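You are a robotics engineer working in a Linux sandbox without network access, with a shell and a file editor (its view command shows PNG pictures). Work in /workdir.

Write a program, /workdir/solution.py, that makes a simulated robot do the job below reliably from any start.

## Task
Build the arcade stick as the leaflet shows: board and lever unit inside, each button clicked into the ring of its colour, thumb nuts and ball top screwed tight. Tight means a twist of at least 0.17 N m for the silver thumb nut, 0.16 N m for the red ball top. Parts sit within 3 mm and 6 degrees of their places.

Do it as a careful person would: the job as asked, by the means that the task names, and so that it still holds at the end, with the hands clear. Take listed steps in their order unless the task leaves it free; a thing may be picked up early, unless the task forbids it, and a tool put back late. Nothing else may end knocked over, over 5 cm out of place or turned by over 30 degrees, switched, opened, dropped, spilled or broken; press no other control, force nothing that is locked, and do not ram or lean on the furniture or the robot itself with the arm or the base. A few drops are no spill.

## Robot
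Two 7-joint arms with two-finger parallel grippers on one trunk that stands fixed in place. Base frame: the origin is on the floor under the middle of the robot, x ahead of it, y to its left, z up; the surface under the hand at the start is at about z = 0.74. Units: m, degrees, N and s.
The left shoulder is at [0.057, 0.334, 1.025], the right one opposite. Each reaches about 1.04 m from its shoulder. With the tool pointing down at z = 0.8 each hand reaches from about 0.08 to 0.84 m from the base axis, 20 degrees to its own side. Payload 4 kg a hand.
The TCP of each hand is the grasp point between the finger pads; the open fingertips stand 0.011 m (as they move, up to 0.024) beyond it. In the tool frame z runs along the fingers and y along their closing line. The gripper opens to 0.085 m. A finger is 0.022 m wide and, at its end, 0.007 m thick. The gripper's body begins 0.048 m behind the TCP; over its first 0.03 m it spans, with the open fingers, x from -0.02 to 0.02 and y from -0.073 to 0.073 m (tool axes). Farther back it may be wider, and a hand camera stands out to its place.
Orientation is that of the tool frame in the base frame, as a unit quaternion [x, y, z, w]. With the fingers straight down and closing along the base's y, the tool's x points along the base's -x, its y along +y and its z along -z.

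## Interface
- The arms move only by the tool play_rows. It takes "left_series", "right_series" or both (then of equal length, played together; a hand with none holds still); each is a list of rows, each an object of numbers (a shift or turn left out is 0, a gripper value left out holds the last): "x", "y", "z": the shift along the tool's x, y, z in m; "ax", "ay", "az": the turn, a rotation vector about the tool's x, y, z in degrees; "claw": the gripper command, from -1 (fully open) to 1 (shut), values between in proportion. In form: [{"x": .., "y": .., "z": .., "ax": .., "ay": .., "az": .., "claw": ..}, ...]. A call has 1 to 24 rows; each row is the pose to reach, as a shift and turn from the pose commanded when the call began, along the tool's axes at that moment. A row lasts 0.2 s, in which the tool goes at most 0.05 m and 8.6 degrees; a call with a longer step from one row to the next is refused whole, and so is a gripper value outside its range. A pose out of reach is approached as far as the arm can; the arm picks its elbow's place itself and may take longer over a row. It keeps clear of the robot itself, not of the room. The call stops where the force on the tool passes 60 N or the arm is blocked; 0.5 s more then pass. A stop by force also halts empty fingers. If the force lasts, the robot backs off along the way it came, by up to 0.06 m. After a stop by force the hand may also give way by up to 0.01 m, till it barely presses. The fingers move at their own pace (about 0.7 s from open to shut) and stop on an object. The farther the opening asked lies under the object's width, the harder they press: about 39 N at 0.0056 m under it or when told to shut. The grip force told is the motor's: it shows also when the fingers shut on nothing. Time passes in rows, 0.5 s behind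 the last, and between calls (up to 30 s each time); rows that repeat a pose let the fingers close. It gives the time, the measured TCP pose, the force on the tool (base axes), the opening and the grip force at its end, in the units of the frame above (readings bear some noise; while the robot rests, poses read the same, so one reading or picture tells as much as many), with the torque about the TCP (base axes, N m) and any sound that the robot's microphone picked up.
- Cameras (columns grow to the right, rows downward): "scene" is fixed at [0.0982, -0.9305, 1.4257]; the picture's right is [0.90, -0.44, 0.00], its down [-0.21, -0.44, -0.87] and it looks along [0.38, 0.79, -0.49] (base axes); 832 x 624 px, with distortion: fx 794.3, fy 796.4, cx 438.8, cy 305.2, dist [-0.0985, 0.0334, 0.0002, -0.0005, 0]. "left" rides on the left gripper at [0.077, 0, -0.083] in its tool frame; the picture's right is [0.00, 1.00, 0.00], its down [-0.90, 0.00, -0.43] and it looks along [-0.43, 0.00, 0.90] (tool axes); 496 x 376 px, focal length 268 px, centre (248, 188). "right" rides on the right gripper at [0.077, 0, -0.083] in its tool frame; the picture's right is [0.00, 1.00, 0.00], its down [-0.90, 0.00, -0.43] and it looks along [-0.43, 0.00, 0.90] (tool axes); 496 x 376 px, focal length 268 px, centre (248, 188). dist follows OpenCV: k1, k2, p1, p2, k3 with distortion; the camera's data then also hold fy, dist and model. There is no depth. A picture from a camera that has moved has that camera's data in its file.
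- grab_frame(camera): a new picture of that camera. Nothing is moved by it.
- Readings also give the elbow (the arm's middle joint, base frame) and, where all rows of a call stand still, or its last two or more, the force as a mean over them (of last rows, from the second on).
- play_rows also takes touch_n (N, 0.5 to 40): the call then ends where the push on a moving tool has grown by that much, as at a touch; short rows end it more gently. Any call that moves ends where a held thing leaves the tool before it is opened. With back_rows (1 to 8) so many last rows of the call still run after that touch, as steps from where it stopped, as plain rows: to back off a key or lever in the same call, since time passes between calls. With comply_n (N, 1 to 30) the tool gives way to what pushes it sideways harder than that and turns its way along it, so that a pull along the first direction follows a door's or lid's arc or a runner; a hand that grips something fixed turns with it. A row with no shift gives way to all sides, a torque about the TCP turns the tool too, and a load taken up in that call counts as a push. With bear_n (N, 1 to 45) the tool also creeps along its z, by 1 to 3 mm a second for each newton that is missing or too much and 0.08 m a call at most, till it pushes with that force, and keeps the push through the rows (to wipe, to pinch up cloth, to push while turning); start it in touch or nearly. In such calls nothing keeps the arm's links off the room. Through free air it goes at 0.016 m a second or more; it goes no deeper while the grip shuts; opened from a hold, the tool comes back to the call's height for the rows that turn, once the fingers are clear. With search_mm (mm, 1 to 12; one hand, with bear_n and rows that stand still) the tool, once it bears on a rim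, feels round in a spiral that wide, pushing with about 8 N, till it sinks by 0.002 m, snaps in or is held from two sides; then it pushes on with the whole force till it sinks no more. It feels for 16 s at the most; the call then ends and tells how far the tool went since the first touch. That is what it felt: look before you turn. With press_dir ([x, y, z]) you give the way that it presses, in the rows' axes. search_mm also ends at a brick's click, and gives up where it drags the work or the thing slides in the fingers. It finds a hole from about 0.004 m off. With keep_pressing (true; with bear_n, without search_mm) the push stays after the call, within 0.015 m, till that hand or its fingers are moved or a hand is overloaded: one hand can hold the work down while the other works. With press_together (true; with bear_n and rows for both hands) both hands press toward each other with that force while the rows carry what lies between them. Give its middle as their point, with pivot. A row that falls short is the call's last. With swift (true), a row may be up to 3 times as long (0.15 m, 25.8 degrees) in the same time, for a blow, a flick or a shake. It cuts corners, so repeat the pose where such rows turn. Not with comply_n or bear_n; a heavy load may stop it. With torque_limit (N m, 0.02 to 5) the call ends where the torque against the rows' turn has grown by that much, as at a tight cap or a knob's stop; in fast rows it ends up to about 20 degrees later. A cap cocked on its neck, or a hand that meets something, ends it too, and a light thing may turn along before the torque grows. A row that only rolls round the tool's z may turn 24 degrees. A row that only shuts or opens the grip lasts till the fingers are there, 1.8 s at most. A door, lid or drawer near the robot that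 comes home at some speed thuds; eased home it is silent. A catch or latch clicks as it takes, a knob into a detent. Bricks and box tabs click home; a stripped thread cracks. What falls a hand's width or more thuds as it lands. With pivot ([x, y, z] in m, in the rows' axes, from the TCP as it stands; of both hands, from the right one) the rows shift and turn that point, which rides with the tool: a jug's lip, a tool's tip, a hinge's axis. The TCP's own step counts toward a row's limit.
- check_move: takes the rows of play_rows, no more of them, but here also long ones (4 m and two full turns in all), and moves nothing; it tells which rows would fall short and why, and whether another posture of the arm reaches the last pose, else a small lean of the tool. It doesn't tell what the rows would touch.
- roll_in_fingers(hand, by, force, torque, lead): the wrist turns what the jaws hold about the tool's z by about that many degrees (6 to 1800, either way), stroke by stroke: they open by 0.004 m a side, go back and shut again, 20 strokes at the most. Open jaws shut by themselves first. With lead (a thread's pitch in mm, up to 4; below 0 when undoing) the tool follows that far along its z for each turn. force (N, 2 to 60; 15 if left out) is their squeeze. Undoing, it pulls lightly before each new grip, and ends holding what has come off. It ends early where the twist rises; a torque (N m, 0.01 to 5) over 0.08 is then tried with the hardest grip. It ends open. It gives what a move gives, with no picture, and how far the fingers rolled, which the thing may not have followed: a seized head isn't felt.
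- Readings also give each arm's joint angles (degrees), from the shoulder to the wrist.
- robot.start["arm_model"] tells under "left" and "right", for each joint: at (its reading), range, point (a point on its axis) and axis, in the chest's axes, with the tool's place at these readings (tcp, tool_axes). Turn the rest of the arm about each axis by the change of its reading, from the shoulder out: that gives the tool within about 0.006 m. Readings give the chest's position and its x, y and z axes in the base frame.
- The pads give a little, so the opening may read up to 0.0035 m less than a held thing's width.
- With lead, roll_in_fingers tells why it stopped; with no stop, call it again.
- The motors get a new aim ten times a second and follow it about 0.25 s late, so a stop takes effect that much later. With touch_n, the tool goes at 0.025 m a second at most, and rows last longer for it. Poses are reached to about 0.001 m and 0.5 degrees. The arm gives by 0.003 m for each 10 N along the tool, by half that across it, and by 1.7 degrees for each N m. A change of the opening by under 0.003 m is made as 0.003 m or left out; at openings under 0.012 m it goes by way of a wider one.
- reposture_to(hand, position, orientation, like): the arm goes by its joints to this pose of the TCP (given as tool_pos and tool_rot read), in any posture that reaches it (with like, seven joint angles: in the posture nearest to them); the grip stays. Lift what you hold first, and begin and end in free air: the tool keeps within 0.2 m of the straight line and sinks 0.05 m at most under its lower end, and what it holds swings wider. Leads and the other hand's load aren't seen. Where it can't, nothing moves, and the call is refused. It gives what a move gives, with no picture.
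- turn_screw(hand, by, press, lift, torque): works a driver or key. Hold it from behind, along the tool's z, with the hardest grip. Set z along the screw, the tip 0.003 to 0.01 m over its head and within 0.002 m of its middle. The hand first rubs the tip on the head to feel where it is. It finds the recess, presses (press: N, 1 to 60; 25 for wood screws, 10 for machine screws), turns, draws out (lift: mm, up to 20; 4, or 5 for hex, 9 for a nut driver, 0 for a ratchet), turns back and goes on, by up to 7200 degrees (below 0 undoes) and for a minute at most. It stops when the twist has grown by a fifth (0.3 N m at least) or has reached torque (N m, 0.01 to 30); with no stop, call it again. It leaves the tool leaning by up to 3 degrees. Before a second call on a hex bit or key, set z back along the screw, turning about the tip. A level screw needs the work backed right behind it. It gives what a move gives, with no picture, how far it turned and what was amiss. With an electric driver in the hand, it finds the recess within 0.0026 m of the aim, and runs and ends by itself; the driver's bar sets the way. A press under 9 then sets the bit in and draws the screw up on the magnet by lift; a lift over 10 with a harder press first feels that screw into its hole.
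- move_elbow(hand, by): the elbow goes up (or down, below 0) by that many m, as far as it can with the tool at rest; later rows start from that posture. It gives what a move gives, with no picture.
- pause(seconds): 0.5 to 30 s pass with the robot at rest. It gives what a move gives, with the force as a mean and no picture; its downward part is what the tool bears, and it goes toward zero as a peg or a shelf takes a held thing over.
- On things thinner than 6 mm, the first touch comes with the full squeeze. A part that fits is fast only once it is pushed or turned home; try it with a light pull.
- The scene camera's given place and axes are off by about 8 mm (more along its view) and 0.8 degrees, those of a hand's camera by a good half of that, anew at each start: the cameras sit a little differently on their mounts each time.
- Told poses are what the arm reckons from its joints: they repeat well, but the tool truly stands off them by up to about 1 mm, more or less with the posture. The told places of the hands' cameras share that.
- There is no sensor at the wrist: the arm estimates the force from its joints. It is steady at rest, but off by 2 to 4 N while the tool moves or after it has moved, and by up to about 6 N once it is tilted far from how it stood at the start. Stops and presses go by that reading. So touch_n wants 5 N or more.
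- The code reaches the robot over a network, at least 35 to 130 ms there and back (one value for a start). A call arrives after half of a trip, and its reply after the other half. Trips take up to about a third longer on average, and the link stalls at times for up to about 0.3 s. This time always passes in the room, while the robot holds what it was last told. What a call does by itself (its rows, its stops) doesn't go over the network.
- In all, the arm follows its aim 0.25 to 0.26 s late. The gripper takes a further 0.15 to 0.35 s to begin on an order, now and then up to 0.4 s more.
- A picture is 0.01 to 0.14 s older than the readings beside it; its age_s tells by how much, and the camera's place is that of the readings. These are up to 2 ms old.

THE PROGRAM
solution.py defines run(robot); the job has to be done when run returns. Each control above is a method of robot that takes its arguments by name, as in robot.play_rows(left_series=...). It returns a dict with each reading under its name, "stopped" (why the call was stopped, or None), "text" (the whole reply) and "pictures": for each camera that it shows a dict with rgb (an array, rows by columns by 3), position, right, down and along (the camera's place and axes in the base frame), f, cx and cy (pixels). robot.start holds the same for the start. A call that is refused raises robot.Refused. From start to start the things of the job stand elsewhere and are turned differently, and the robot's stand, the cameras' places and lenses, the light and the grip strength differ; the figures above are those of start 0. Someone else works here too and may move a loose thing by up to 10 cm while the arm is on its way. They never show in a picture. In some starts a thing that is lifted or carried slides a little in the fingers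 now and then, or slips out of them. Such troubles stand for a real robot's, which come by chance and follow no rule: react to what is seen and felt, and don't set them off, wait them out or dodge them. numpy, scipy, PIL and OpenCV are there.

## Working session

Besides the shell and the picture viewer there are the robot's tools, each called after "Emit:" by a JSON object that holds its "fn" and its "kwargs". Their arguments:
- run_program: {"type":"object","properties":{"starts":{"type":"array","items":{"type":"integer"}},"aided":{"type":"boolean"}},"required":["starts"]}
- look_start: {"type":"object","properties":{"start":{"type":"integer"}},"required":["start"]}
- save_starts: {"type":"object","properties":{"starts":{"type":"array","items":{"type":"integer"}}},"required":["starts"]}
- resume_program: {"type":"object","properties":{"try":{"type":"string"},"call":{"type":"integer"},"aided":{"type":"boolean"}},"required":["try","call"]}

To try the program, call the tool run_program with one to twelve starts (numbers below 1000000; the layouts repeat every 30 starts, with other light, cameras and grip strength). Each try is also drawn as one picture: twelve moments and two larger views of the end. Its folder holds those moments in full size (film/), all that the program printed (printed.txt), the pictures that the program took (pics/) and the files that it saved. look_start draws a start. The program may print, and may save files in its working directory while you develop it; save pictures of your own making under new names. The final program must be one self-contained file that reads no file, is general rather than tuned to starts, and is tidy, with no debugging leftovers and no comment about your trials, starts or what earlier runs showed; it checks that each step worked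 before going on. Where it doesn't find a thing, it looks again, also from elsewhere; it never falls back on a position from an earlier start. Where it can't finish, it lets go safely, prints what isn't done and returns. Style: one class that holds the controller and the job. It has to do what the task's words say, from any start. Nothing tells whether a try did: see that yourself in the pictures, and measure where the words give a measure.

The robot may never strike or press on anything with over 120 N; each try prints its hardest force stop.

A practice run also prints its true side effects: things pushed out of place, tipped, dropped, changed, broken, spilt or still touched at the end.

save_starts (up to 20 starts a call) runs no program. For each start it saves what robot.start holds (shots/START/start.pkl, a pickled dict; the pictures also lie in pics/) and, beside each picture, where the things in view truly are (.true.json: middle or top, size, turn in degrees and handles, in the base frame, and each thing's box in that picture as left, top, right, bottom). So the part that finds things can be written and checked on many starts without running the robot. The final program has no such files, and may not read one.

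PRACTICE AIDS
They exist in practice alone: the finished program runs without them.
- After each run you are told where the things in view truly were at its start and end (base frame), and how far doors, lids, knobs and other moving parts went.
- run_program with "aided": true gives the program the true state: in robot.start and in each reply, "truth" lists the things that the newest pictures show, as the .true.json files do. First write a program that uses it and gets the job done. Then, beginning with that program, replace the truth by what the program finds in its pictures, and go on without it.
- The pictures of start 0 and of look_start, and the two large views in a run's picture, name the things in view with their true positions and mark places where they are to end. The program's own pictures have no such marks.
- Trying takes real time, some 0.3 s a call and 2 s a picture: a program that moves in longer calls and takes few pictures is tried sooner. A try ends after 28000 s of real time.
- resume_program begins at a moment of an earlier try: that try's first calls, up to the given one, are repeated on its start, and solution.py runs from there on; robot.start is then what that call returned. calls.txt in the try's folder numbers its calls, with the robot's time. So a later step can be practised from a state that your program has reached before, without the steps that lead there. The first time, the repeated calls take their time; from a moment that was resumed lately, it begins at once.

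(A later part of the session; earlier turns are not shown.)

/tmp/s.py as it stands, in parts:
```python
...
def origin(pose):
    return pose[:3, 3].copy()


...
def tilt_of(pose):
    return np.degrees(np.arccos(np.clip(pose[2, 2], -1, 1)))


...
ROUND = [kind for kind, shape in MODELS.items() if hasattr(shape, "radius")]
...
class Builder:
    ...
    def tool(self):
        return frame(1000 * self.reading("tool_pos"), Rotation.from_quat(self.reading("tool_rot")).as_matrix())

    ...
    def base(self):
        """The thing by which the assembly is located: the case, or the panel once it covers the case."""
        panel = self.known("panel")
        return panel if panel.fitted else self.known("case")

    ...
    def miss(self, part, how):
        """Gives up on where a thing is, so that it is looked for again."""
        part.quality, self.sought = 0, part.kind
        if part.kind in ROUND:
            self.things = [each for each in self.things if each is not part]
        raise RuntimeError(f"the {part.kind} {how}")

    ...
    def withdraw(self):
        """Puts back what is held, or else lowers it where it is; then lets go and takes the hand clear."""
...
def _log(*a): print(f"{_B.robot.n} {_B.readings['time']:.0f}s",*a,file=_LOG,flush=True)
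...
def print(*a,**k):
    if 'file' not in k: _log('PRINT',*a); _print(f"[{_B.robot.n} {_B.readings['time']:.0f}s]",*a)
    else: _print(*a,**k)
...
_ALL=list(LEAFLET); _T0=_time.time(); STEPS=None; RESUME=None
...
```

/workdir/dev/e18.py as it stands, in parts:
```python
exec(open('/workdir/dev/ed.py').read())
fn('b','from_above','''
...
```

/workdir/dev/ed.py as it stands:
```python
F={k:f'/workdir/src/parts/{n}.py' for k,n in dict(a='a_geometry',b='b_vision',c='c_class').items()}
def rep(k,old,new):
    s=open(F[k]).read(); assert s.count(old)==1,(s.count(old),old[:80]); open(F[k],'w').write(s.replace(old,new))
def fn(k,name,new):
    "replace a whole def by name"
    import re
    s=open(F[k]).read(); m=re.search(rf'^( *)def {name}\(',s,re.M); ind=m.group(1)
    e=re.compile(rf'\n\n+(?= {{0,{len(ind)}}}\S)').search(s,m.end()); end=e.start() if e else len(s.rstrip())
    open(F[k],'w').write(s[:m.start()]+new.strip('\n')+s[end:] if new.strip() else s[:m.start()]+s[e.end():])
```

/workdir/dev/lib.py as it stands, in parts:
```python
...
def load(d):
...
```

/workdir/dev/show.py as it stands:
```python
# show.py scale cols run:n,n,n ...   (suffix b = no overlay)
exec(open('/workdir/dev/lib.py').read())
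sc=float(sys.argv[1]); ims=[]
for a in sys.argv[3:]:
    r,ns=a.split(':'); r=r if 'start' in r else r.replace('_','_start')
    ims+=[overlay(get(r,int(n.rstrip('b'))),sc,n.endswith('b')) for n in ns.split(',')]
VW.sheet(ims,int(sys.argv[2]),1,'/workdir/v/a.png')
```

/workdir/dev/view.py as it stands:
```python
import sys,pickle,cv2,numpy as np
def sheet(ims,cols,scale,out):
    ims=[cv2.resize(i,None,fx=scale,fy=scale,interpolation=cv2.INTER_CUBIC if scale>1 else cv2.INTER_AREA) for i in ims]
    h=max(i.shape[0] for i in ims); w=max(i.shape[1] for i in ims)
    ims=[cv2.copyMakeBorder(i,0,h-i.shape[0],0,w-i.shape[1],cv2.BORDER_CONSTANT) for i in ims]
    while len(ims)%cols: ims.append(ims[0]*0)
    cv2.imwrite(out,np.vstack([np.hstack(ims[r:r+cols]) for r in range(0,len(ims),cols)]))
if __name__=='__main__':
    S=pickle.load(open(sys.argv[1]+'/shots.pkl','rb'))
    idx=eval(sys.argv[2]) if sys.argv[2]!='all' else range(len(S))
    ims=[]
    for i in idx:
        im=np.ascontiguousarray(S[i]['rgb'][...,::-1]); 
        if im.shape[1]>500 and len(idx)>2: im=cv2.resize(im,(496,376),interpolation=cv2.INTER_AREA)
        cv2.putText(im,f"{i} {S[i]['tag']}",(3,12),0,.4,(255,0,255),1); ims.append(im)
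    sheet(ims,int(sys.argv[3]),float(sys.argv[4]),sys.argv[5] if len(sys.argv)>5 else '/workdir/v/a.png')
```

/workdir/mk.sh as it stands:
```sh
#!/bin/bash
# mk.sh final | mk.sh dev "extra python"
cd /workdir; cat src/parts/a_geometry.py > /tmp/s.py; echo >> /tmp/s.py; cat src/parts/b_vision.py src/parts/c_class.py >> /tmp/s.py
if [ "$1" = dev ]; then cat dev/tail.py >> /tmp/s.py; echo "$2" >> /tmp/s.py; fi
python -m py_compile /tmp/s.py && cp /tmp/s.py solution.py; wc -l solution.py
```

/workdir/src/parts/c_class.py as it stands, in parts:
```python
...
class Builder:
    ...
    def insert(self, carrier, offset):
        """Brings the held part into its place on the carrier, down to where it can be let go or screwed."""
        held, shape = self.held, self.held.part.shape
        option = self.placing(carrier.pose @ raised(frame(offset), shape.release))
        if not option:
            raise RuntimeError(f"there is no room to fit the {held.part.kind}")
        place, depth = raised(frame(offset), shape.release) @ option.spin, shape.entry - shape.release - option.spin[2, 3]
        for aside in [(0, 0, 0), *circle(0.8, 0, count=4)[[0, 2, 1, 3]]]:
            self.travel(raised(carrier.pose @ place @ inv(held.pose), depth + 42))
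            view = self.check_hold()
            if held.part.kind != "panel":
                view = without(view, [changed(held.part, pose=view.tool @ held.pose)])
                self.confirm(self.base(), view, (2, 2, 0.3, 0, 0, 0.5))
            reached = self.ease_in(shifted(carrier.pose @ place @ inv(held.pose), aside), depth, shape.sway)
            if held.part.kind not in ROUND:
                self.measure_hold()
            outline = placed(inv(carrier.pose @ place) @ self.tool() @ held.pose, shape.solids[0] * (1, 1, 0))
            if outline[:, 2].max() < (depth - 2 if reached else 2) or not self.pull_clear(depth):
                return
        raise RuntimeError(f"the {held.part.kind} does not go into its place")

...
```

View /workdir/v/a.png

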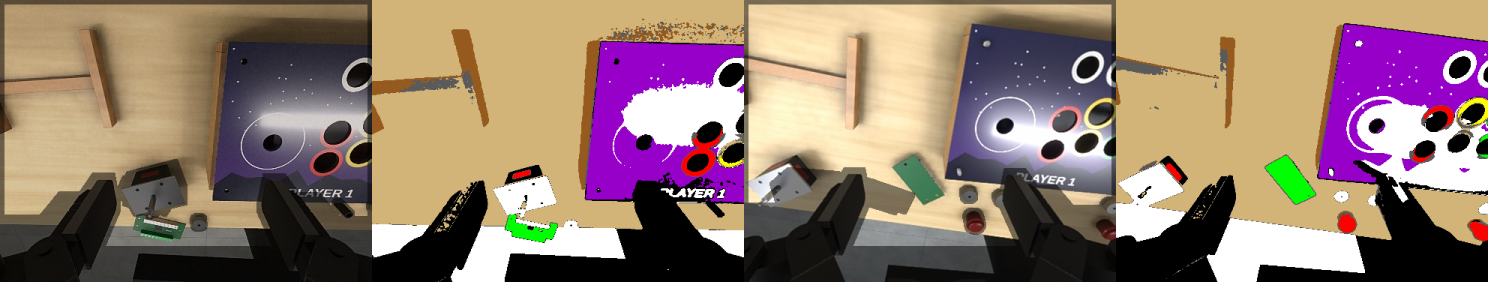

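```bash
cd /workdir && cat > /tmp/q.py <<'E'
import glob,pickle
for d in sorted(glob.glob('/workdir/runs/026_*')):
    seen=[]
    for f in sorted(glob.glob(d+'/v/*.pkl')):
        t=pickle.load(open(f,'rb'))['truth'] or []
        for x in t:
            if 'case' in x['name'] or 'box' in x['name']:
                k=(tuple(x['centre']),x['yaw'])
                if not seen or seen[-1][1]!=k: seen.append((f[-8:-4],k))
    print(d[-12:],seen)
E
python /tmp/q.py; cat dev/lib.py | head -40
```

```text
s/026_start0 [('0003', ((0.662, 0.246, 0.774), -95.0)), ('0140', ((0.663, 0.245, 0.774), -95.0))]
/026_start31 [('0003', ((0.573, 0.195, 0.774), -87.0))]
/026_start32 [('0004', ((0.607, 0.258, 0.774), -84.0))]
/026_start35 [('0003', ((0.696, 0.186, 0.774), -95.0))]
/026_start38 [('0003', ((0.649, 0.235, 0.774), -89.0))]
/026_start41 [('0003', ((0.614, 0.283, 0.774), -86.0))]
import sys,glob,pickle,time; sys.path.insert(0,'/workdir/dev')
import view as VW
exec(open('/workdir/src/parts/a_geometry.py').read()+open('/workdir/src/parts/b_vision.py').read())
np.set_printoptions(linewidth=200,suppress=True,precision=2)
def mkview(s,mount=np.eye(4)):
    h=s['cam']; R=Rotation.from_matrix(np.array([s['right'],s['down'],s['along']]).T).as_matrix(); told=frame(1000*np.array(s['position']),R)
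    v=SimpleNamespace(rgb=s['rgb'],image=cv2.GaussianBlur(s['rgb'].astype(np.float32),(0,0),.7),told=told,camera=told@mount,focal=s['f'],centre=np.array([s['cx'],s['cy']])-.5,tag=s['tag'],hand=h,
       tool=frame(1000*np.array(s['st'][h+'_tool_pos']),Rotation.from_quat(s['st'][h+'_tool_rot']).as_matrix()),opening=1000*s['st'][h+'_gripper_width'])
    v.clear=np.zeros(s['rgb'].shape[:2],np.uint8); v.clear[1:333,1:-1]=1
    for f in finger_faces(v.opening): fill(v.clear,project(v,placed(v.tool,np.vstack([f,f-(0,0,30)]))),0)
    v.clear=cv2.erode(v.clear,np.ones((7,7),np.uint8))
    return v
def tone(vs):
    F=np.concatenate([tones(v.rgb)[v.rgb.max(2)<250] for v in vs]); m=(F[:,0]+F[:,1]>.25)&(F[:,0]+F[:,1]<.9)&(F[:,2]>4.6); return np.median(F[m],0)
def truths(S):
    T={}
    for s in S:
        for t in s['st']['truth']: T[(t['name'],*t['centre'])]=t
    return list(T.values())
def draw(v,items,sc=2):
    im=cv2.resize(v.rgb[...,::-1],None,fx=sc,fy=sc,interpolation=cv2.INTER_CUBIC)
    for shape,pose in items:
        sh=MODELS[shape] if isinstance(shape,str) else shape; P=expected_edges(v,sh,pose)[0]
        if not len(P): P=placed(pose,np.vstack([edges(o)[:,:3] for o in sh.solids]))
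        for u in project(v,P):
            if abs(u).max()<2000: cv2.circle(im,(int(round((u[0]+.5)*sc-.5)),int(round((u[1]+.5)*sc-.5))),1 if sc>1.5 else 0,(255,255,0),-1)
    return im
def load(d):
    S=pickle.load(open(d+'/shots.pkl','rb')); V=[]
    for h in('left','right'):
        sv=[mkview(s) for s in S if s['cam']==h and s['tag']=='survey']; v=sv[0]; tn=tone(sv)
        v.image=np.minimum(np.max([x.image for x in sv],0),127); v.clear[:]=1
        r=fit_edges([v],pads_model(v.opening),v.tool,(0,)*6,mount_freedom=(5,5,8,0,0,0),reaches=(24,20,16,10,6,4,3,2,2))
        for s in S:
            if s['cam']==h: v=mkview(s,r.mount); v.masks=colour_masks(v.rgb,tn); V.append(v)
    return V,truths(S)
def get(run,n):
    d=pickle.load(open(glob.glob(f'/workdir/runs/{run}/v/{n:04d}.pkl')[0],'rb')); rgb=cv2.imdecode(d['png'],1); st=d['state']
    v=SimpleNamespace(**d['view'],rgb=rgb,image=cv2.GaussianBlur(rgb.astype(np.float32),(0,0),.7),masks=colour_masks(rgb,st['table_tone'][st['hand']]),stack=d['stack'],n=n,truth=d['truth'],run=run)
    v.clear=np.zeros(rgb.shape[:2],np.uint8); v.clear[1:333,1:-1]=1
```

```bash
cd /workdir && grep -l "the case is not where" runs/*/log.txt; f=$(grep -l "the case is not where" runs/*/log.txt | tail -1); n=$(grep "the case is not where" $f | head -1 | cut -d' ' -f1); r=$(echo $f | cut -d/ -f2 | sed 's/_start/_/'); ./lg $r $((n-12)) $((n+25)) "FIT|PRINT|STOP|STEP"; echo; grep -H "not where it was" runs/02[345]*/log.txt | sed 's/runs.//; s/.log.txt//; s/PRINT Trying again: the //; s/ is not where it was.//' | tr '\n' ';'
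```

```text
runs/020_start0/log.txt
runs/024_start133/log.txt
24 39s FIT get_bearings/calibrate_on_panel d [1.83 0.19 0.] r [0. 0. -0.69] at [671.83 512.19 762.] yaw -93.69 n 5125 sup 0.96 mount [0.11 0.46 -0.61] [0.16 -0.05 0.25]
24 39s STEP 0 board case (48, 14, 15) real 83
26 52s FIT take/confirm d [0.77 -0.39 0.] r [0. 0. -0.21] at [630.56 686.86 740.] yaw -23.91 n 158 sup 0.99
28 54s FIT take/confirm d [-0.96 0.23 0.] r [0. 0. -0.04] at [629.6 687.09 740.] yaw -23.95 n 136 sup 0.97
32 58s FIT take/measure_hold d [0.3 0.2 -0.49] r [-0.1 -0.31 -0.06] at [0.74 -18.51 26.67] yaw 0.24 n 110 sup 0.79
35 63s FIT insert/check_hold/measure_hold d [0.17 0.14 -0.2] r [-0.2 0.64 -0.22] at [0.92 -18.37 26.47] yaw 0.02 n 111 sup 0.77
35 63s FIT insert/confirm d [-3.88 -0.25 0.08] r [0. 0. -0.19] at [646.14 180.24 740.08] yaw -86.24 n 109 sup 0.02
35 63s PRINT Trying again: the case is not where it was.
36 67s l set_down/travel 17 [637.8 701.4 822.6] y-24 l1 e [0. -2.2 16.2] F [-1.7 -1.5 -0.6] Tz 0.06 w0.0 g34 J-112 STOP stopped in row 16 (left hand): the held thing left
36 67s PRINT Trying again: the board slipped out of the fingers.

023_start105:131 205s panel;023_start105:184 293s panel;023_start105:207 332s panel;023_start105:230 371s panel;023_start105:253 410s panel;023_start113:220 398s nut;023_start114:154 222s panel;023_start114:177 259s panel;023_start114:200 297s panel;023_start114:223 334s panel;023_start114:246 372s panel;023_start90:525 928s yellow button;023_start90:647 1103s washer;023_start90:656 1121s washer;023_start90:665 1138s washer;023_start90:674 1155s washer;023_start92:107 158s panel;023_start96:577 1003s washer;023_start96:587 1021s washer;024_start122:526 918s blue button;024_start122:600 1026s washer;024_start122:612 1047s washer;024_start130:121 182s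 ball;024_start132:78 127s panel;024_start132:461 867s red button;024_start133:35 63s case;024_start135:336 665s white button;024_start135:347 686s white button;024_start135:358 706s white button;024_start135:377 744s white button;024_start147:571 941s yellow button;025_start161:504 888s yellow button;025_start161:514 907s yellow button;025_start161:545 957s yellow button;025_start161:555 976s yellow button;025_start164:469 852s yellow button;025_start166:352 705s white button;025_start167:51 85s lever;025_start167:300 567s nut;025_start168:209 400s nut;025_start169:399 765s white button;025_start172:544 937s red button;
```

```bash
cd /workdir && ./lg 024_133 36 60 "FIT|PRINT|STOP|STEP" | head; python - <<'E'
import pickle,glob,numpy as np
np.set_printoptions(precision=1,suppress=True)
for f in sorted(glob.glob('/workdir/runs/024_start133/v/*.pkl'))[12:22]:
    s=pickle.load(open(f,'rb'))['state']
    print(f[-8:],[(t['kind'],t['pose'][:3,3],round(float(t['quality']),2)) for t in s['things'] if t['kind']=='case'])
E
./lg 024_132 60 100 "FIT|PRINT|STOP|STEP"; ./lg 023_92 95 125 "FIT|PRINT|STOP|STEP"
```

```text
36 67s l set_down/travel 17 [637.8 701.4 822.6] y-24 l1 e [0. -2.2 16.2] F [-1.7 -1.5 -0.6] Tz 0.06 w0.0 g34 J-112 STOP stopped in row 16 (left hand): the held thing left
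36 67s PRINT Trying again: the board slipped out of the fingers.
0028.pkl [('case', array([650. , 180.5, 740. ]), 0.93)]
0032.pkl [('case', array([650. , 180.5, 740. ]), 0.93)]
0035.pkl [('case', array([650. , 180.5, 740. ]), 0.93)]
0040.pkl [('case', array([650. , 180.5, 740. ]), 0.0)]
0042.pkl [('case', array([650. , 180.5, 740. ]), 0.0)]
0044.pkl [('case', array([650. , 180.5, 740. ]), 0.0)]
0048.pkl [('case', array([650. , 180.5, 740. ]), 0.0)]
0050.pkl [('case', array([650. , 180.5, 740. ]), 0.0)]
0052.pkl [('case', array([650. , 180.5, 740. ]), 0.0)]
0054.pkl [('case', array([650. , 180.5, 740. ]), 0.0)]
61 105s l ease/move 1 [531.7 297.7 802.7] y-177 l1 e [-0.1 0.1 2.6] F [-0.5 1.1 -0.5] Tz -0.25 w54.0 g46 J4 STOP stopped in row 1 (left hand): the force on the tool chang
62 105s FIT insert/measure_hold d [0.07 0.34 -0.3] r [0.14 -0.21 0.01] at [-0.48 0.09 48.67] yaw -90.18 n 113 sup 0.96
66 109s FIT insert/check_hold/measure_hold d [0.03 -0.27 0.01] r [-0.06 -0.01 0.] at [-0.45 -0.18 48.68] yaw -90.18 n 113 sup 0.96
66 109s FIT insert/confirm d [-0.22 -0.05 0.03] at [544.47 220.42 740.18] yaw -86.34 n 85 sup 0.81
71 118s FIT insert/measure_hold d [0.31 0.11 0.2] r [0.01 0.21 0.06] at [-0.14 -0.06 48.88] yaw -90.12 n 113 sup 0.97
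76 123s FIT check_seat d [0.27 0.34 -0.09] r [-0.1 -0.12 0.06] at [531.78 298.09 750.39] yaw -86.34 n 140 sup 1.00
76 123s STEP 2 panel case (0, 0, 51.6) real 178
78 127s FIT take/confirm d [-3.03 -0.69 0.] r [0. 0. -0.22] at [546.38 538.09 762.] yaw -95.20 n 758 sup 0.19
78 127s PRINT Trying again: the panel is not where it was.
88 150s FIT take/confirm d [0.06 -0.03 0.] r [0. 0. 0.01] at [535.7 538.47 762.] yaw -96.91 n 759 sup 0.96
90 152s FIT take/confirm d [0.06 -0.2 0.] r [0. 0. 0.02] at [535.76 538.27 762.] yaw -96.89 n 609 sup 0.95
94 156s FIT take/measure_hold d [-0.21 0.47 0.12] r [0.01 -0.05 -0.07] at [7.95 -13.21 15.86] yaw -179.98 n 476 sup 0.88
97 160s FIT insert/check_hold/measure_hold d [-0.12 -0.15 -0.11] r [0.15 -0.12 -0.07] at [7.82 -13.37 15.75] yaw 179.95 n 476 sup 0.87
97 143s FIT take/measure_hold d [0.28 -0.42 0.] at [-0.17 0.09 27.6] yaw 99.90 n 56 sup 0.96
100 147s FIT insert/check_hold d [-0.21 -0.16 0.] at [-0.38 -0.07 27.6] yaw 99.90 n 55 sup 0.80
100 147s FIT insert/confirm d [0.18 -0.39 0.01] at [607.79 257.1 791.74] yaw -83.62 n 233 sup 0.96
104 156s l ease/move 2 [671.1 388. 829.] y106 l0 e [-0.7 0. -0.2] F [-0.2 -0.4 0.8] Tz -0.03 w24.3 g49 J80 STOP stopped in row 2 (left hand): the force on the tool change
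107 158s FIT insert/check_hold d [0.2 -0.01 0.] at [0.03 0.07 27.6] yaw 99.90 n 52 sup 0.50
107 158s FIT insert/confirm d [0.97 -1.59 0.06] r [0. 0. 0.18] at [608.77 255.51 791.8] yaw -83.45 n 246 sup 0.19
107 158s PRINT Trying again: the panel is not where it was.
108 161s l set_down/travel 11 [417.2 334.6 828.3] y100 l2 e [9.8 2.5 35.7] F [0.6 -3.4 1.7] Tz -0.01 w22.7 g48 J78 STOP stopped in row 11 (left hand): the force on the to
108 161s PRINT Trying again: the left hand was held up on its way.
109 162s l set_down/travel 4 [407.1 332.7 827.3] y100 l0 e [-0.3 0.6 34.7] F [0. -2.6 1.4] Tz 0.06 w22.7 g49 J78 STOP stopped in row 3 (left hand): the force on the tool 
109 162s PRINT Trying again: the left hand was held up on its way.
110 163s l set_down/travel 4 [408.4 336.2 825.4] y101 l1 e [1. 4.1 32.8] F [0.4 -0.6 2.8] Tz 0.09 w22.7 g48 J78 STOP stopped in row 4 (left hand): the force on the tool p
110 163s PRINT Trying again: the left hand was held up on its way.
111 165s l set_down/travel 4 [408.2 335.7 825.7] y100 l1 e [0.8 3.6 33.1] F [0.1 -1.9 1.9] Tz 0.18 w22.7 g48 J79 STOP stopped in row 4 (left hand): the force on the tool 
111 165s PRINT Trying again: the left hand was held up on its way.
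112 166s l set_down/travel 4 [407.8 337.1 824.9] y100 l1 e [0.4 5. 32.3] F [0.4 -2.6 1.8] Tz 0.09 w22.7 g48 J78 STOP stopped in row 4 (left hand): the force on the tool p
112 166s PRINT Trying again: the left hand was held up on its way.
113 167s l set_down/travel 4 [407.7 337.4 825.8] y100 l1 e [0.3 5.3 33.2] F [-0.2 -0.4 2.6] Tz 0.09 w22.7 g49 J77 STOP stopped in row 4 (left hand): the force on the tool
113 167s PRINT Trying again: the left hand was held up on its way.
113 167s PRINT Stopped: the trouble does not pass. Not done: nut, nut, nut, nut, white button, white button, red button, yellow button, green button, blue button, red but
114 169s l withdraw/set_down/travel 4 [407.3 337.4 824.9] y100 l1 e [-0.1 5.3 32.3] F [0.6 -3. 0.5] Tz 0.03 w22.7 g49 J77 STOP stopped in row 4 (left hand): the force on 
114 169s PRINT The hand is not parked: the left hand was held up on its way.
```

```bash
cd /workdir && ls runs/024_start133/ runs/024_start133/film; python dev/show.py 1 3 024_133:35,40,42
```

```text
runs/024_start133/:
calls.txt
film
film.png
log.txt
pics
printed.txt
solution.py
step0.pkl
v

runs/024_start133/film:
00_0s.png
01_14s.png
02_32s.png
03_52s.png
04_63s.png
05_76s.png
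06_98s.png
07_120s.png
08_139s.png
09_164s.png
10_184s.png
11_198s.png
```

View /workdir/v/a.png

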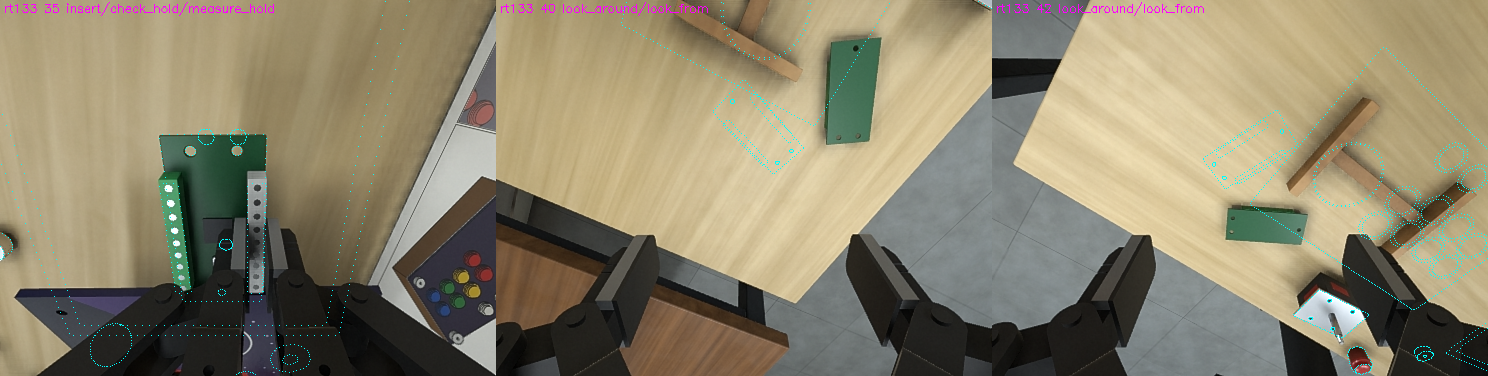

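```bash
cd /workdir && cat > dev/e19.py <<'E'
exec(open('/workdir/dev/ed.py').read())
rep('c','''        raise RuntimeError(f"the {held.part.kind} does not go into its place")''','''        self.miss(self.base(), f"does not take the {held.part.kind}")''')
E
python dev/e19.py
python - <<'E'
s=open('/workdir/dev/drop.py').read()
head=s[:s.index('NAMES=')]
open('/workdir/dev/drop2.py','w').write(head+'''
DROPS={}
class Dev(Dev):
    todo=0
    def wanted(s,kind): return sum(step[0]==kind for step in _ALL)-sum(e.kind==kind and e.fitted for e in s.things)-s.__dict__.setdefault('lost',[]).count(kind)
    def insert(s,*a):
        if s.todo: s.todo-=1; s.drop_in=_random.randint(1,9)
        return super().insert(*a)
    def note_fallen(s,kind,views):
        super().note_fallen(kind,views); t=s.things[-1]
        _log('FALLEN',kind,*((origin(t.pose).round(),f'tilt {tilt_of(t.pose):.0f}',t.fallen) if t.kind==kind and t.quality==2 else ('none',)),[(x['centre'],x['tilt']) for x in s.readings.get('truth') or [] if norm(np.array(x['centre'])*1000-origin(t.pose))<30 and t.quality==2])
    def survey(s,hand,roll=0):
        if roll==85: raise LookupError('enough')
        return super().survey(hand,roll)
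    def do_step(s,*step):
        k=_ALL.index(step); _random.seed(int(1e4*s.tool()[0,3])); s.todo=int(_random.random()<DROPS.get(k,0)); n=s.todo; t=s.readings['time']
        try: super().do_step(*step); n and _log('RESULT ok',step[0],round(s.readings['time']-t))
        except LookupError as e:
            _log('RESULT FAIL',step[0],e)
            if k<3 or k==17: raise
            s.lost.append(step[0]); s.knocks=0; s.sought=None
            if s.held: s.withdraw()
            for t in s.things: t.fitted|=t.fallen and t.kind in ROUND; 
_print=lambda *a,_p=_print,**k: _p(*a,**k) if 'file' in k else None
''')
E
./mk.sh dev "$(cat dev/drop2.py)
STEPS=[1,2,3,7,9,10,17,18,19]; DROPS={3:1,7:1,9:1,10:1,18:.5}"
```

```text
1389 solution.py
```

Emit:
{"fn": "run_program", "kwargs": {"starts": [41,50,51,55], "aided": true}}

```text
start 41: the program ran to its end; ended at 747 s after 427 calls; force stops 0; side effects: none; picture: runs/028_start41/film.png
truly, at the start (base frame, m): arcade stick case middle [0.614, 0.283, 0.774], turned -86.0 degrees; encoder board middle [0.443, 0.481, 0.745], turned 35.0 degrees; lever unit middle [0.397, 0.751, 0.78], turned 19.0 degrees; top panel middle [0.611, 0.667, 0.764], turned -82.0 degrees; shaft cover middle [0.504, -0.167, 0.754], turned 150.0 degrees; dust washer middle [0.653, 0.09, 0.754], turned -97.0 degrees; silver thumb nut middle [0.41, 0.249, 0.746], turned -120.0 degrees; silver thumb nut middle [0.564, 0.469, 0.746], turned -141.0 degrees; silver thumb nut middle [0.573, 0.095, 0.746], turned 164.0 degrees; silver thumb nut middle [0.693, 0.019, 0.746], turned -3.0 degrees; red arcade button middle [0.42, 0.018, 0.755], turned 137.0 degrees; yellow arcade button middle [0.664, -0.151, 0.755], turned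 -24.0 degrees; green arcade button middle [0.477, -0.088, 0.755], turned 58.0 degrees; blue arcade button middle [0.507, 0.085, 0.755], turned -48.0 degrees; red arcade button middle [0.616, -0.027, 0.755], turned -70.0 degrees; yellow arcade button middle [0.485, -0.227, 0.755], turned 127.0 degrees
truly, at the end (base frame, m): arcade stick case middle [0.614, 0.283, 0.774], turned -86.0 degrees; encoder board middle [0.443, 0.481, 0.745], turned 35.0 degrees; top panel middle [0.614, 0.283, 0.794], turned -86.0 degrees; shaft cover middle [0.6, 0.36, 0.806], turned -161.0 degrees; dust washer middle [0.6, 0.36, 0.798], turned -67.0 degrees; silver thumb nut middle [0.683, 0.411, 0.803], turned -141.0 degrees; silver thumb nut middle [0.564, 0.469, 0.746], turned -141.0 degrees; silver thumb nut middle [0.693, 0.019, 0.746], turned -3.0 degrees; red arcade button middle [0.619, 0.291, 0.792], turned -180.0 degrees; yellow arcade button middle [0.664, -0.151, 0.755], turned -24.0 degrees; green arcade button middle [0.477, -0.088, 0.755], turned 58.0 degrees; blue arcade button middle [0.507, 0.088, 0.755], turned -52.0 degrees; red arcade button middle [0.616, -0.027, 0.755], turned -70.0 degrees; yellow arcade button middle [0.636, 0.253, 0.792], turned -150.0 degrees; green arcade button middle [0.761, -0.017, 0.755], turned -22.0 degrees; blue arcade button middle [0.55, -0.103, 0.755], turned 24.0 degrees

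start 50: the program ran to its end; ended at 1153 s after 620 calls; force stops 0; side effects: none; picture: runs/028_start50/film.png
truly, at the start (base frame, m): arcade stick case middle [0.559, 0.182, 0.774], turned -81.0 degrees; encoder board middle [0.426, 0.375, 0.745], turned 39.0 degrees; lever unit middle [0.383, 0.523, 0.78], turned -29.0 degrees; top panel middle [0.575, 0.511, 0.764], turned -82.0 degrees; shaft cover middle [0.762, 0.03, 0.754], turned 46.0 degrees; dust washer middle [0.587, -0.01, 0.754], turned -64.0 degrees; silver thumb nut middle [0.394, 0.144, 0.746], turned 85.0 degrees; silver thumb nut middle [0.707, 0.158, 0.746], turned 118.0 degrees; silver thumb nut middle [0.52, -0.037, 0.746], turned -23.0 degrees; silver thumb nut middle [0.396, 0.284, 0.746], turned -132.0 degrees; red arcade button middle [0.497, -0.219, 0.755], turned 61.0 degrees; yellow arcade button middle [0.389, 0.21, 0.755], turned 99.0 degrees; green arcade button middle [0.68, -0.126, 0.755], turned -141.0 degrees; blue arcade button middle [0.406, 0.056, 0.755], turned -124.0 degrees; red arcade button middle [0.477, -0.146, 0.755], turned 5.0 degrees; yellow arcade button middle [0.544, -0.303, 0.755], turned -178.0 degrees
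truly, at the end (base frame, m): arcade stick case middle [0.559, 0.182, 0.774], turned -81.0 degrees; encoder board middle [0.426, 0.375, 0.745], turned 39.0 degrees; lever unit middle [0.538, 0.258, 0.79], turned -81.0 degrees; top panel middle [0.559, 0.183, 0.794], turned -81.0 degrees; shaft cover middle [0.538, 0.258, 0.806], turned 119.0 degrees; dust washer middle [0.538, 0.259, 0.798], turned -36.0 degrees; silver thumb nut middle [0.616, 0.316, 0.803], turned 79.0 degrees; silver thumb nut middle [0.707, 0.158, 0.746], turned 118.0 degrees; silver thumb nut middle [0.519, -0.038, 0.746], turned -23.0 degrees; silver thumb nut middle [0.579, 0.287, 0.803], turned -129.0 degrees; red arcade button middle [0.497, -0.219, 0.755], turned 61.0 degrees; yellow arcade button middle [0.584, 0.156, 0.792], turned -107.0 degrees; green arcade button middle [0.68, -0.126, 0.755], turned -141.0 degrees; blue arcade button middle [0.406, 0.056, 0.755], turned -124.0 degrees; red arcade button middle [0.564, 0.192, 0.792], turned 135.0 degrees; yellow arcade button middle [0.544, -0.303, 0.755], turned -178.0 degrees

start 51: the program ran to its end; ended at 1031 s after 556 calls; force stops 0; side effects: none; picture: runs/028_start51/film.png
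truly, at the start (base frame, m): arcade stick case middle [0.526, 0.257, 0.774], turned -83.0 degrees; encoder board middle [0.375, 0.471, 0.745], turned 177.0 degrees; lever unit middle [0.344, 0.626, 0.78], turned -25.0 degrees; top panel middle [0.531, 0.562, 0.764], turned -79.0 degrees; shaft cover middle [0.607, -0.21, 0.754], turned -128.0 degrees; dust washer middle [0.543, -0.011, 0.754], turned -114.0 degrees; silver thumb nut middle [0.364, 0.286, 0.746], turned 103.0 degrees; silver thumb nut middle [0.348, 0.163, 0.746], turned 90.0 degrees; silver thumb nut middle [0.613, 0.076, 0.746], turned -23.0 degrees; silver thumb nut middle [0.355, 0.218, 0.746], turned -173.0 degrees; red arcade button middle [0.369, 0.037, 0.755], turned -83.0 degrees; yellow arcade button middle [0.466, -0.106, 0.755], turned 1.0 degrees; green arcade button middle [0.498, 0.068, 0.755], turned -8.0 degrees; blue arcade button middle [0.426, 0.027, 0.755], turned -175.0 degrees; red arcade button middle [0.444, -0.286, 0.755], turned -41.0 degrees; yellow arcade button middle [0.504, -0.202, 0.755], turned 93.0 degrees
truly, at the end (base frame, m): arcade stick case middle [0.526, 0.257, 0.774], turned -83.0 degrees; encoder board middle [0.375, 0.471, 0.745], turned 177.0 degrees; lever unit middle [0.509, 0.334, 0.79], turned -83.0 degrees; top panel middle [0.526, 0.257, 0.795], turned -84.0 degrees; shaft cover middle [0.607, -0.21, 0.754], turned -128.0 degrees; dust washer middle [0.543, -0.011, 0.754], turned -114.0 degrees; silver thumb nut middle [0.471, 0.336, 0.803], turned 108.0 degrees; silver thumb nut middle [0.348, 0.163, 0.746], turned 90.0 degrees; red arcade button middle [0.369, 0.037, 0.755], turned -83.0 degrees; green arcade button middle [0.498, 0.068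, 0.755], turned -8.0 degrees; blue arcade button middle [0.426, 0.027, 0.755], turned -175.0 degrees; red arcade button middle [0.444, -0.286, 0.755], turned -41.0 degrees; yellow arcade button middle [0.504, -0.202, 0.755], turned 93.0 degrees; blue arcade button middle [0.85, 0.039, 0.755], turned -87.0 degrees; small white button middle [0.69, -0.007, 0.755], turned -38.0 degrees; red ball top middle [0.389, 0.165, 0.756], turned -37.0 degrees

start 55: the program ran to its end; ended at 760 s after 407 calls; force stops 0; side effects: none; picture: runs/028_start55/film.png
truly, at the start (base frame, m): arcade stick case middle [0.587, 0.199, 0.774], turned -85.0 degrees; encoder board middle [0.398, 0.51, 0.745], turned 169.0 degrees; lever unit middle [0.37, 0.642, 0.78], turned -47.0 degrees; top panel middle [0.571, 0.512, 0.764], turned -81.0 degrees; shaft cover middle [0.587, -0.313, 0.754], turned -108.0 degrees; dust washer middle [0.68, -0.01, 0.754], turned -82.0 degrees; silver thumb nut middle [0.441, 0.288, 0.746], turned -175.0 degrees; silver thumb nut middle [0.374, 0.278, 0.746], turned -22.0 degrees; silver thumb nut middle [0.499, -0.043, 0.746], turned 46.0 degrees; silver thumb nut middle [0.503, -0.209, 0.746], turned -98.0 degrees; red arcade button middle [0.407, 0.114, 0.755], turned 4.0 degrees; yellow arcade button middle [0.467, -0.153, 0.755], turned 109.0 degrees; green arcade button middle [0.668, -0.072, 0.755], turned -153.0 degrees; blue arcade button middle [0.535, -0.331, 0.755], turned 99.0 degrees; red arcade button middle [0.395, 0.223, 0.755], turned 37.0 degrees; yellow arcade button middle [0.454, 0.028, 0.755], turned 78.0 degrees
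truly, at the end (base frame, m): arcade stick case middle [0.587, 0.199, 0.774], turned -85.0 degrees; encoder board middle [0.398, 0.51, 0.745], turned 169.0 degrees; lever unit middle [0.573, 0.276, 0.79], turned -86.0 degrees; top panel middle [0.587, 0.199, 0.794], turned -85.0 degrees; shaft cover middle [0.573, 0.276, 0.806], turned -74.0 degrees; dust washer middle [0.572, 0.277, 0.798], turned -52.0 degrees; silver thumb nut middle [0.441, 0.288, 0.746], turned -176.0 degrees; silver thumb nut middle [0.643, 0.521, 0.752], turned -39.0 degrees; silver thumb nut middle [0.499, -0.043, 0.746], turned 46.0 degrees; silver thumb nut middle [0.503, -0.209, 0.746], turned -98.0 degrees; red arcade button middle [0.407, 0.114, 0.755], turned 4.0 degrees; yellow arcade button middle [0.467, -0.153, 0.755], turned 109.0 degrees; green arcade button middle [0.668, -0.072, 0.755], turned -153.0 degrees; blue arcade button middle [0.535, -0.331, 0.755], turned 99.0 degrees; red arcade button middle [0.413, 0.298, 0.758], turned -152.0 degrees; yellow arcade button middle [0.533, 0.1, 0.812], turned 91.0 degrees
```

```bash
cd /workdir && cat > rs <<'E'
#!/bin/bash
for f in /workdir/runs/$1*/log.txt; do echo "== ${f:14:13}"; grep -E "${2:-PRINT|FALLEN|RESULT|Error|EXC}" $f | sed 's/ [0-9]*s / /; s/PRINT Trying again: the//; s/slipped out of the fingers/SLIP/; s/had fallen and was set down anew/anew/; s/ button//; s/  */ /g; s/FALLEN/F/; s/RESULT/=>/; s/0\.\([0-9]\)/.\1/g' | cut -c1-${W:-130}; done
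E
chmod +x rs; ./rs 028
```

```text
== 028_start41/l
35 lever SLIP.
49 F lever [455. 609. 740.] tilt 0 False []
102 nut SLIP.
116 F nut [412. 248. 740.] tilt 0 False [([.411, .248, .746], 0)]
171 => ok nut 166
182 white SLIP.
197 F white [471. 68. 740.] tilt 0 False []
217 => ok white 75
228 red SLIP.
243 F red [422. 21. 740.] tilt 0 False [([.422, .021, .755], 0)]
267 => ok red 77
279 yellow SLIP.
294 F yellow [475. 77. 740.] tilt 0 False [([.475, .077, .755], 0)]
314 => ok yellow 76
345 washer SLIP.
360 F washer [652. 90. 753.] tilt 0 False [([.652, .09, .754], 0)]
382 => ok washer 75
424 PRINT The arcade stick is built.
== 028_start50/l
29 lever is not where it was.
43 F lever [419. 562. 740.] tilt 0 False []
97 nut SLIP.
126 F nut none []
185 => ok nut 202
196 white SLIP.
210 F white [ 580. -323. 756.] tilt 111 True []
221 white did not come between the fingers as it should.
236 F white [ 578. -350. 753.] tilt 84 True []
236 re is no room to take the white.
244 re is no room to take the white.
251 re is no room to take the white.
258 re is no room to take the white.
265 re is no room to take the white.
272 re is no room to take the white.
279 re is no room to take the white.
286 re is no room to take the white.
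286 => FAIL white the trouble does not pass
300 red SLIP.
314 F red [545. -16. 772.] tilt 161 True [([.541, -.019, .757], 161)]
332 red anew.
346 F red [ 561. -101. 756.] tilt 84 True [([.571, -.09, .756], 84)]
360 red anew.
374 F red [ 561. -100. 740.] tilt 0 False [([.561, -.1, .755], 0)]
396 => ok red 206
408 yellow SLIP.
422 F yellow [536. 188. 794.] tilt 43 True [([.559, .183, .794], 0), ([.526, .186, .804], 44), ([.564, .192, .792], 0)]
436 yellow anew.
450 F yellow [411. 165. 740.] tilt 0 False [([.411, .165, .755], 0)]
470 => ok yellow 120
616 PRINT The arcade stick is built.
== 028_start51/l
79 nut SLIP.
108 F nut none []
163 => ok nut 195
175 white SLIP.
190 F white [576. 32. 770.] tilt 179 True []
203 white anew.
217 F white [597. 12. 751.] tilt 82 True []
231 white anew.
245 F white [597. 11. 751.] tilt 80 True []
259 white anew.
273 F white [594. 15. 750.] tilt 78 True []
287 white anew.
301 F white [593. 16. 751.] tilt 81 True []
315 white anew.
329 F white [598. 15. 751.] tilt 82 True []
339 white SLIP.
353 F white [577. 65. 751.] tilt 83 True []
367 white anew.
373 left hand was held up on its way.
378 left hand was held up on its way.
378 => FAIL white the trouble does not pass
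389 red SLIP.
395 left hand was held up on its way.
401 left hand was held up on its way.
407 left hand was held up on its way.
413 left hand was held up on its way.
419 left hand was held up on its way.
425 left hand was held up on its way.
431 left hand was held up on its way.
437 left hand was held up on its way.
443 left hand was held up on its way.
443 => FAIL red the trouble does not pass
444 left hand was held up on its way.
450 left hand was held up on its way.
456 left hand was held up on its way.
462 left hand was held up on its way.
468 left hand was held up on its way.
474 left hand was held up on its way.
480 left hand was held up on its way.
486 left hand was held up on its way.
492 left hand was held up on its way.
498 left hand was held up on its way.
498 => FAIL yellow the trouble does not pass
499 left hand was held up on its way.
505 left hand was held up on its way.
511 left hand was held up on its way.
517 left hand was held up on its way.
523 left hand was held up on its way.
529 left hand was held up on its way.
535 left hand was held up on its way.
541 left hand was held up on its way.
547 left hand was held up on its way.
553 left hand was held up on its way.
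553 => FAIL cover the trouble does not pass
553 PRINT Stopped: the trouble does not pass. Not done: cover, washer, ball.
== 028_start55/l
78 nut SLIP.
92 F nut [404. 333. 753.] tilt 179 True [([.403, .333, .746], 180)]
106 nut anew.
112 left hand was held up on its way.
117 left hand was held up on its way.
122 left hand was held up on its way.
127 left hand was held up on its way.
132 left hand was held up on its way.
137 left hand was held up on its way.
142 left hand was held up on its way.
147 left hand was held up on its way.
147 => FAIL nut the trouble does not pass
148 left hand was held up on its way.
153 left hand was held up on its way.
158 left hand was held up on its way.
163 left hand was held up on its way.
168 left hand was held up on its way.
173 left hand was held up on its way.
178 left hand was held up on its way.
183 left hand was held up on its way.
188 left hand was held up on its way.
193 left hand was held up on its way.
193 => FAIL white the trouble does not pass
204 red SLIP.
210 left hand was held up on its way.
215 left hand was held up on its way.
220 left hand was held up on its way.
225 left hand was held up on its way.
230 left hand was held up on its way.
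235 left hand was held up on its way.
240 left hand was held up on its way.
245 left hand was held up on its way.
250 left hand was held up on its way.
250 => FAIL red the trouble does not pass
261 yellow SLIP.
268 left hand was held up on its way.
274 left hand was held up on its way.
279 left hand was held up on its way.
284 left hand was held up on its way.
289 left hand was held up on its way.
294 left hand was held up on its way.
299 left hand was held up on its way.
304 left hand was held up on its way.
309 left hand was held up on its way.
309 => FAIL yellow the trouble does not pass
404 PRINT The arcade stick is built.
```

```bash
cd /workdir && W=150 ./lg 028_55 93 122 "^[0-9]+ [0-9]+s (l|r|PRINT)"; sed -n 112,114p runs/028_start55/calls.txt | cut -c1-200; python - <<'E'
import pickle
for k in (3,7):
    n,d=pickle.load(open(f'/workdir/runs/028_start55/step{k}.pkl','rb')); print(n,d['readings']['left_joint angles'],d['readings']['left_elbow']); 
print(d['readings']['text'][:400])
E
```

```text
93 148s l bring_over/take/travel/rise/move 1 [405. 332.4 867.3] y-80 l0 e [0.3 -0.2 0.5] F [-1.1 0.1 -0.7] Tz -0.01 w85.2 g0 J-87
94 149s l bring_over/take/travel 6 [403.4 341.9 866.8] y-79 l30 e [-0.1 -0.3 -0.] F [-1.8 0.1 -0.3] Tz 0.06 w38.8 g0 J-45
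96 151s l bring_over/take/travel 5 [402.2 342.4 801.6] y-79 l30 e [-0.1 -0.3 -0.2] F [-1.2 -0.3 -1.4] Tz 0.13 w38.8 g0 J-36
98 152s l bring_over/take/move 1 [401.4 343. 794.5] y-79 l30 e [-0.7 0.3 -0.3] F [-0.2 0.3 -0.9] Tz 0.18 w38.8 g0 J-35
99 154s l bring_over/take/move 6 [401.7 342.7 766.8] y-79 l30 e [-0.2 0.1 -0.] F [-1.3 -0.5 -1.5] Tz 0.28 w38.8 g0 J-31
100 155s l bring_over/take/fing 1 [401.6 342.7 767.] y-79 l30 e [-0.3 0.1 0.2] F [-1.3 -0.1 -0.6] Tz 0.27 w23.2 g47 J-30
102 156s l bring_over/set_down/travel/rise/move 3 [401.6 342.5 839.4] y-79 l30 e [-0.3 -0.1 0.4] F [-0.2 0.2 -0.5] Tz 0.03 w23.2 g47 J-41
103 160s l bring_over/set_down/travel 16 [630.4 504. 803.5] y-130 l60 e [-0.3 0.7 0.6] F [-1.8 -2.9 -2.6] Tz 0.14 w23.2 g46 J-100
104 162s l bring_over/set_down/move 8 [630.6 504.3 765.7] y-130 l60 e [-0.1 1. 2.1] F [0. -1.2 0.7] Tz 0.18 w23.2 g48 J-101
105 164s l bring_over/set_down/let_go/fing 1 [630.6 504.2 765.7] y-130 l60 e [-0.1 0.9 2.1] F [-1.1 -2.4 -3.1] Tz 0.18 w34.0 g0 J-101
106 165s l bring_over/set_down/let_go/rise/move 2 [630. 503.9 803.3] y-130 l60 e [-0.7 0.6 -0.3] F [-1.5 -2.7 -2.2] Tz 0.18 w34.0 g0 J-98
106 165s PRINT Trying again: the nut had fallen and was set down anew.
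107 167s l look_around/look_from/travel/rise/move 5 [630. 503.1 940.6] y-130 l60 e [-0.7 -0.2 0.6] F [-1.9 -2.1 -3.7] Tz -0.08 w34.0 g0 J-87
108 171s l look_around/look_from/travel 20 [629.7 504. 940.3] y97 l0 e [-0.3 0.1 0.3] F [0. 0. -0.9] Tz -0.03 w85.2 g0 J-59
110 175s l look_around/look_from/travel 15 [629.9 503.7 939.9] y-163 l0 e [-0.1 -0.2 -0.1] F [-1.1 -0.4 -1.] Tz 0.15 w85.2 g0 J-151
112 177s l look_around/look_from/travel 15 [630. 504. 939.4] y-130 l0 e [0. 0.1 -0.6] F [-1.6 0. -0.9] Tz 0.0 w85.2 g0 J-175
112 177s PRINT Trying again: the left hand was held up on its way.
113 182s l look_around/look_from/travel 19 [629.6 503.6 940.9] y97 l0 e [-0.4 -0.4 0.9] F [0.2 -0.1 -1.4] Tz -0.14 w85.2 g0 J-46
115 185s l look_around/look_from/travel 15 [630.5 504.2 940.] y-163 l0 e [0.5 0.2 0.] F [-0.2 -0.1 -1.] Tz -0.17 w85.2 g0 J-145
117 187s l look_around/look_from/travel 15 [630. 503.8 940.1] y-130 l0 e [0. -0.2 0.1] F [-1.5 0.1 -0.3] Tz -0.06 w85.2 g0 J-175
117 187s PRINT Trying again: the left hand was held up on its way.
118 191s l look_around/look_from/travel 19 [630.4 504.1 940.] y97 l0 e [0.4 0.3 0.] F [-1.7 -0.3 -0.6] Tz 0.02 w85.2 g0 J-46
120 195s l look_around/look_from/travel 15 [630. 504.1 939.9] y-163 l0 e [0. 0.3 -0.1] F [-0.9 0.5 -0.7] Tz -0.03 w85.2 g0 J-144
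122 197s l look_around/look_from/travel 15 [630.2 504.1 940.1] y-130 l0 e [0.2 0.3 0.1] F [-1.1 0.5 -2.3] Tz -0.03 w85.2 g0 J-175
122 197s PRINT Trying again: the left hand was held up on its way.
112 177.1 s play_rows
113 181.5 s play_rows
114 181.6 s grab_frame
67 [-4.2, 41.7, -31.1, 81.9, 22.8, 62.5, 54.0] [0.336, 0.357, 1.3412]
147 [10.6, 77.5, 114.7, 63.8, 90.8, -117.2, -175.2] [0.468, 0.268, 1.1101]
time: 246.9
left_tool_pos: [0.6253, 0.5037, 0.9398]
left_tool_rot: [0.901, 0.434, 0.002, -0.001]
left_force: [0.5, 0.2, -1.1]
left_ft_torque: [-0.09, 0.04, 0.16]
left_gripper_width: 0.0852
left_gripper_force: 0.1
left_joint angles: [10.6, 77.5, 114.7, 63.8, 90.8, -117.2, -175.2]
left_elbow: [0.468, 0.268, 1.1101]
left hand out of reach, approached as far as the arm can: row 5 (row 5: joint 6, 7 at
```

```bash
cd /workdir && W=160 ./lg 028_51 218 231 | sed 's/bring_over.//'; W=160 ./lg 028_50 211 221 | sed 's/bring_over.//'; python dev/show.py .8 4 028_51:222,226 028_50:215,217,355,431,234,236
```

```text
218 408s l take/travel/rise/move 1 [597.3 11.9 871.8] y-111 l0 e [0. -0.4 0.3] F [0.7 0.1 1.3] Tz 0.1 w85.1 g0 J-107
219 412s l take/travel 12 [616.9 11.5 871.1] y169 l8 e [0.1 -0. -0.4] F [-0.2 1.6 -0.6] Tz -0.15 w41.4 g0 J-38
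220 412s FIT take/confirm d [-0.1 0.07 0.] at [597.26 12.4 750.96] yaw -11.14 n 82 sup 0.85
221 413s l take/travel 5 [615.8 9.6 806.5] y169 l8 e [-0.6 -0.4 -0.1] F [1.7 2.5 0.5] Tz -0.38 w41.4 g0 J-40
222 413s FIT take/confirm d [0.04 -0.21 0.] at [597.3 12.19 750.96] yaw -11.14 n 82 sup 0.82
223 414s l take/move 1 [616.6 9.1 799.2] y169 l8 e [0.2 -0.5 -0.4] F [0.5 1.3 1.9] Tz 0.04 w41.4 g0 J-41
224 416s l take/move 6 [616.3 8.8 771.4] y169 l8 e [0. -0.2 -0.2] F [0.5 3.3 1.1] Tz 0.04 w41.4 g0 J-42
225 418s l take/fing 1 [616.6 8.6 771.8] y169 l9 e [0.3 -0.4 0.2] F [1.4 2. 0.9] Tz -0.18 w27.0 g42 J-42
226 418s FIT take/measure_hold d [0.08 0.32 0.] at [-22.42 0.04 17.69] yaw 179.99 n 67 sup 0.84
227 419s l set_down/travel/rise/move 2 [616.7 9.4 822.9] y169 l8 e [0.4 0.4 -0.3] F [0.9 1.9 1.4] Tz -0.01 w27.0 g42 J-40
228 420s l set_down/travel 4 [620.1 9.3 811.4] y170 l0 e [0.2 0.1 -0.] F [0.6 1.3 -0.8] Tz 0.08 w27.0 g42 J-35
229 422s l set_down/move 8 [619.9 9.2 772.] y170 l0 e [-0. 0. -0.1] F [1. 0.8 2.8] Tz 0.13 w27.0 g42 J-36
230 423s l set_down/let_go/fing 1 [620. 9.3 772.] y170 l0 e [0.1 0.1 -0.1] F [1.1 1. 3.2] Tz 0.13 w36.5 g0 J-36
231 424s l set_down/let_go/rise/move 2 [619.5 9.3 812.] y170 l0 e [-0.4 0.1 -0.1] F [0.1 1.1 0.] Tz -0.04 w36.5 g0 J-35
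231 424s PRINT Trying again: the white button had fallen and was set down anew.
211 398s l use/travel/rise/move 4 [475.5 -212.3 970.] y-133 l0 e [0.4 0.3 0.] F [-2.1 -3.1 0.5] Tz 0.12 w84.7 g0 J-94
212 404s l use/travel 21 [487.2 571.1 969.] y137 l0 e [-0.4 0.3 -1.] F [-1.6 -2.3 -0.3] Tz 0.06 w84.7 g0 J87
213 405s l use/travel 6 [489.7 720.8 969.5] y120 l0 e [-0.3 0.8 -0.5] F [-1.3 -1.4 -0.3] Tz 0.0 w84.7 g0 J114
214 408s r take/travel 12 [582.4 -350.1 866.2] y-87 l21 e [-0.2 -0.5 -0.6] F [-0.6 -0.9 0.3] Tz 0.14 w41.2 g0 J104
215 408s FIT take/confirm d [0.17 -0.73 0.] at [580.3 -323.56 756.48] yaw -175.61 n 82 sup 0.87
216 410s r take/travel 5 [581.2 -350. 801.6] y-87 l21 e [-0.9 0.4 -0.2] F [-0.1 0.1 1.3] Tz 0.02 w41.2 g0 J106
217 410s FIT take/confirm d [-0.82 0.47 0.] at [579.48 -323.09 756.48] yaw -175.61 n 82 sup 0.70
218 411s r take/move 1 [580.9 -350.1 795.1] y-87 l21 e [-0.3 -0.2 0.3] F [-1.2 -1.5 2.2] Tz 0.08 w41.2 g0 J106
219 413s r take/move 6 [581.4 -349.6 767.1] y-87 l21 e [0.6 0.3 0.3] F [-0.8 -0.4 1.] Tz -0.01 w41.2 g0 J106
220 414s r take/fing 1 [581.4 -349.6 767.1] y-87 l21 e [0.6 0.3 0.3] F [-0.9 -0.4 0.9] Tz -0.01 w23.6 g41 J106
221 415s r take/fing 1 [581.4 -349.6 767.1] y-87 l21 e [0.6 0.3 0.3] F [-1. -0.3 1.] Tz -0.02 w41.6 g0 J106
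221 415s PRINT Trying again: the white button did not come between the fingers as it should.
```

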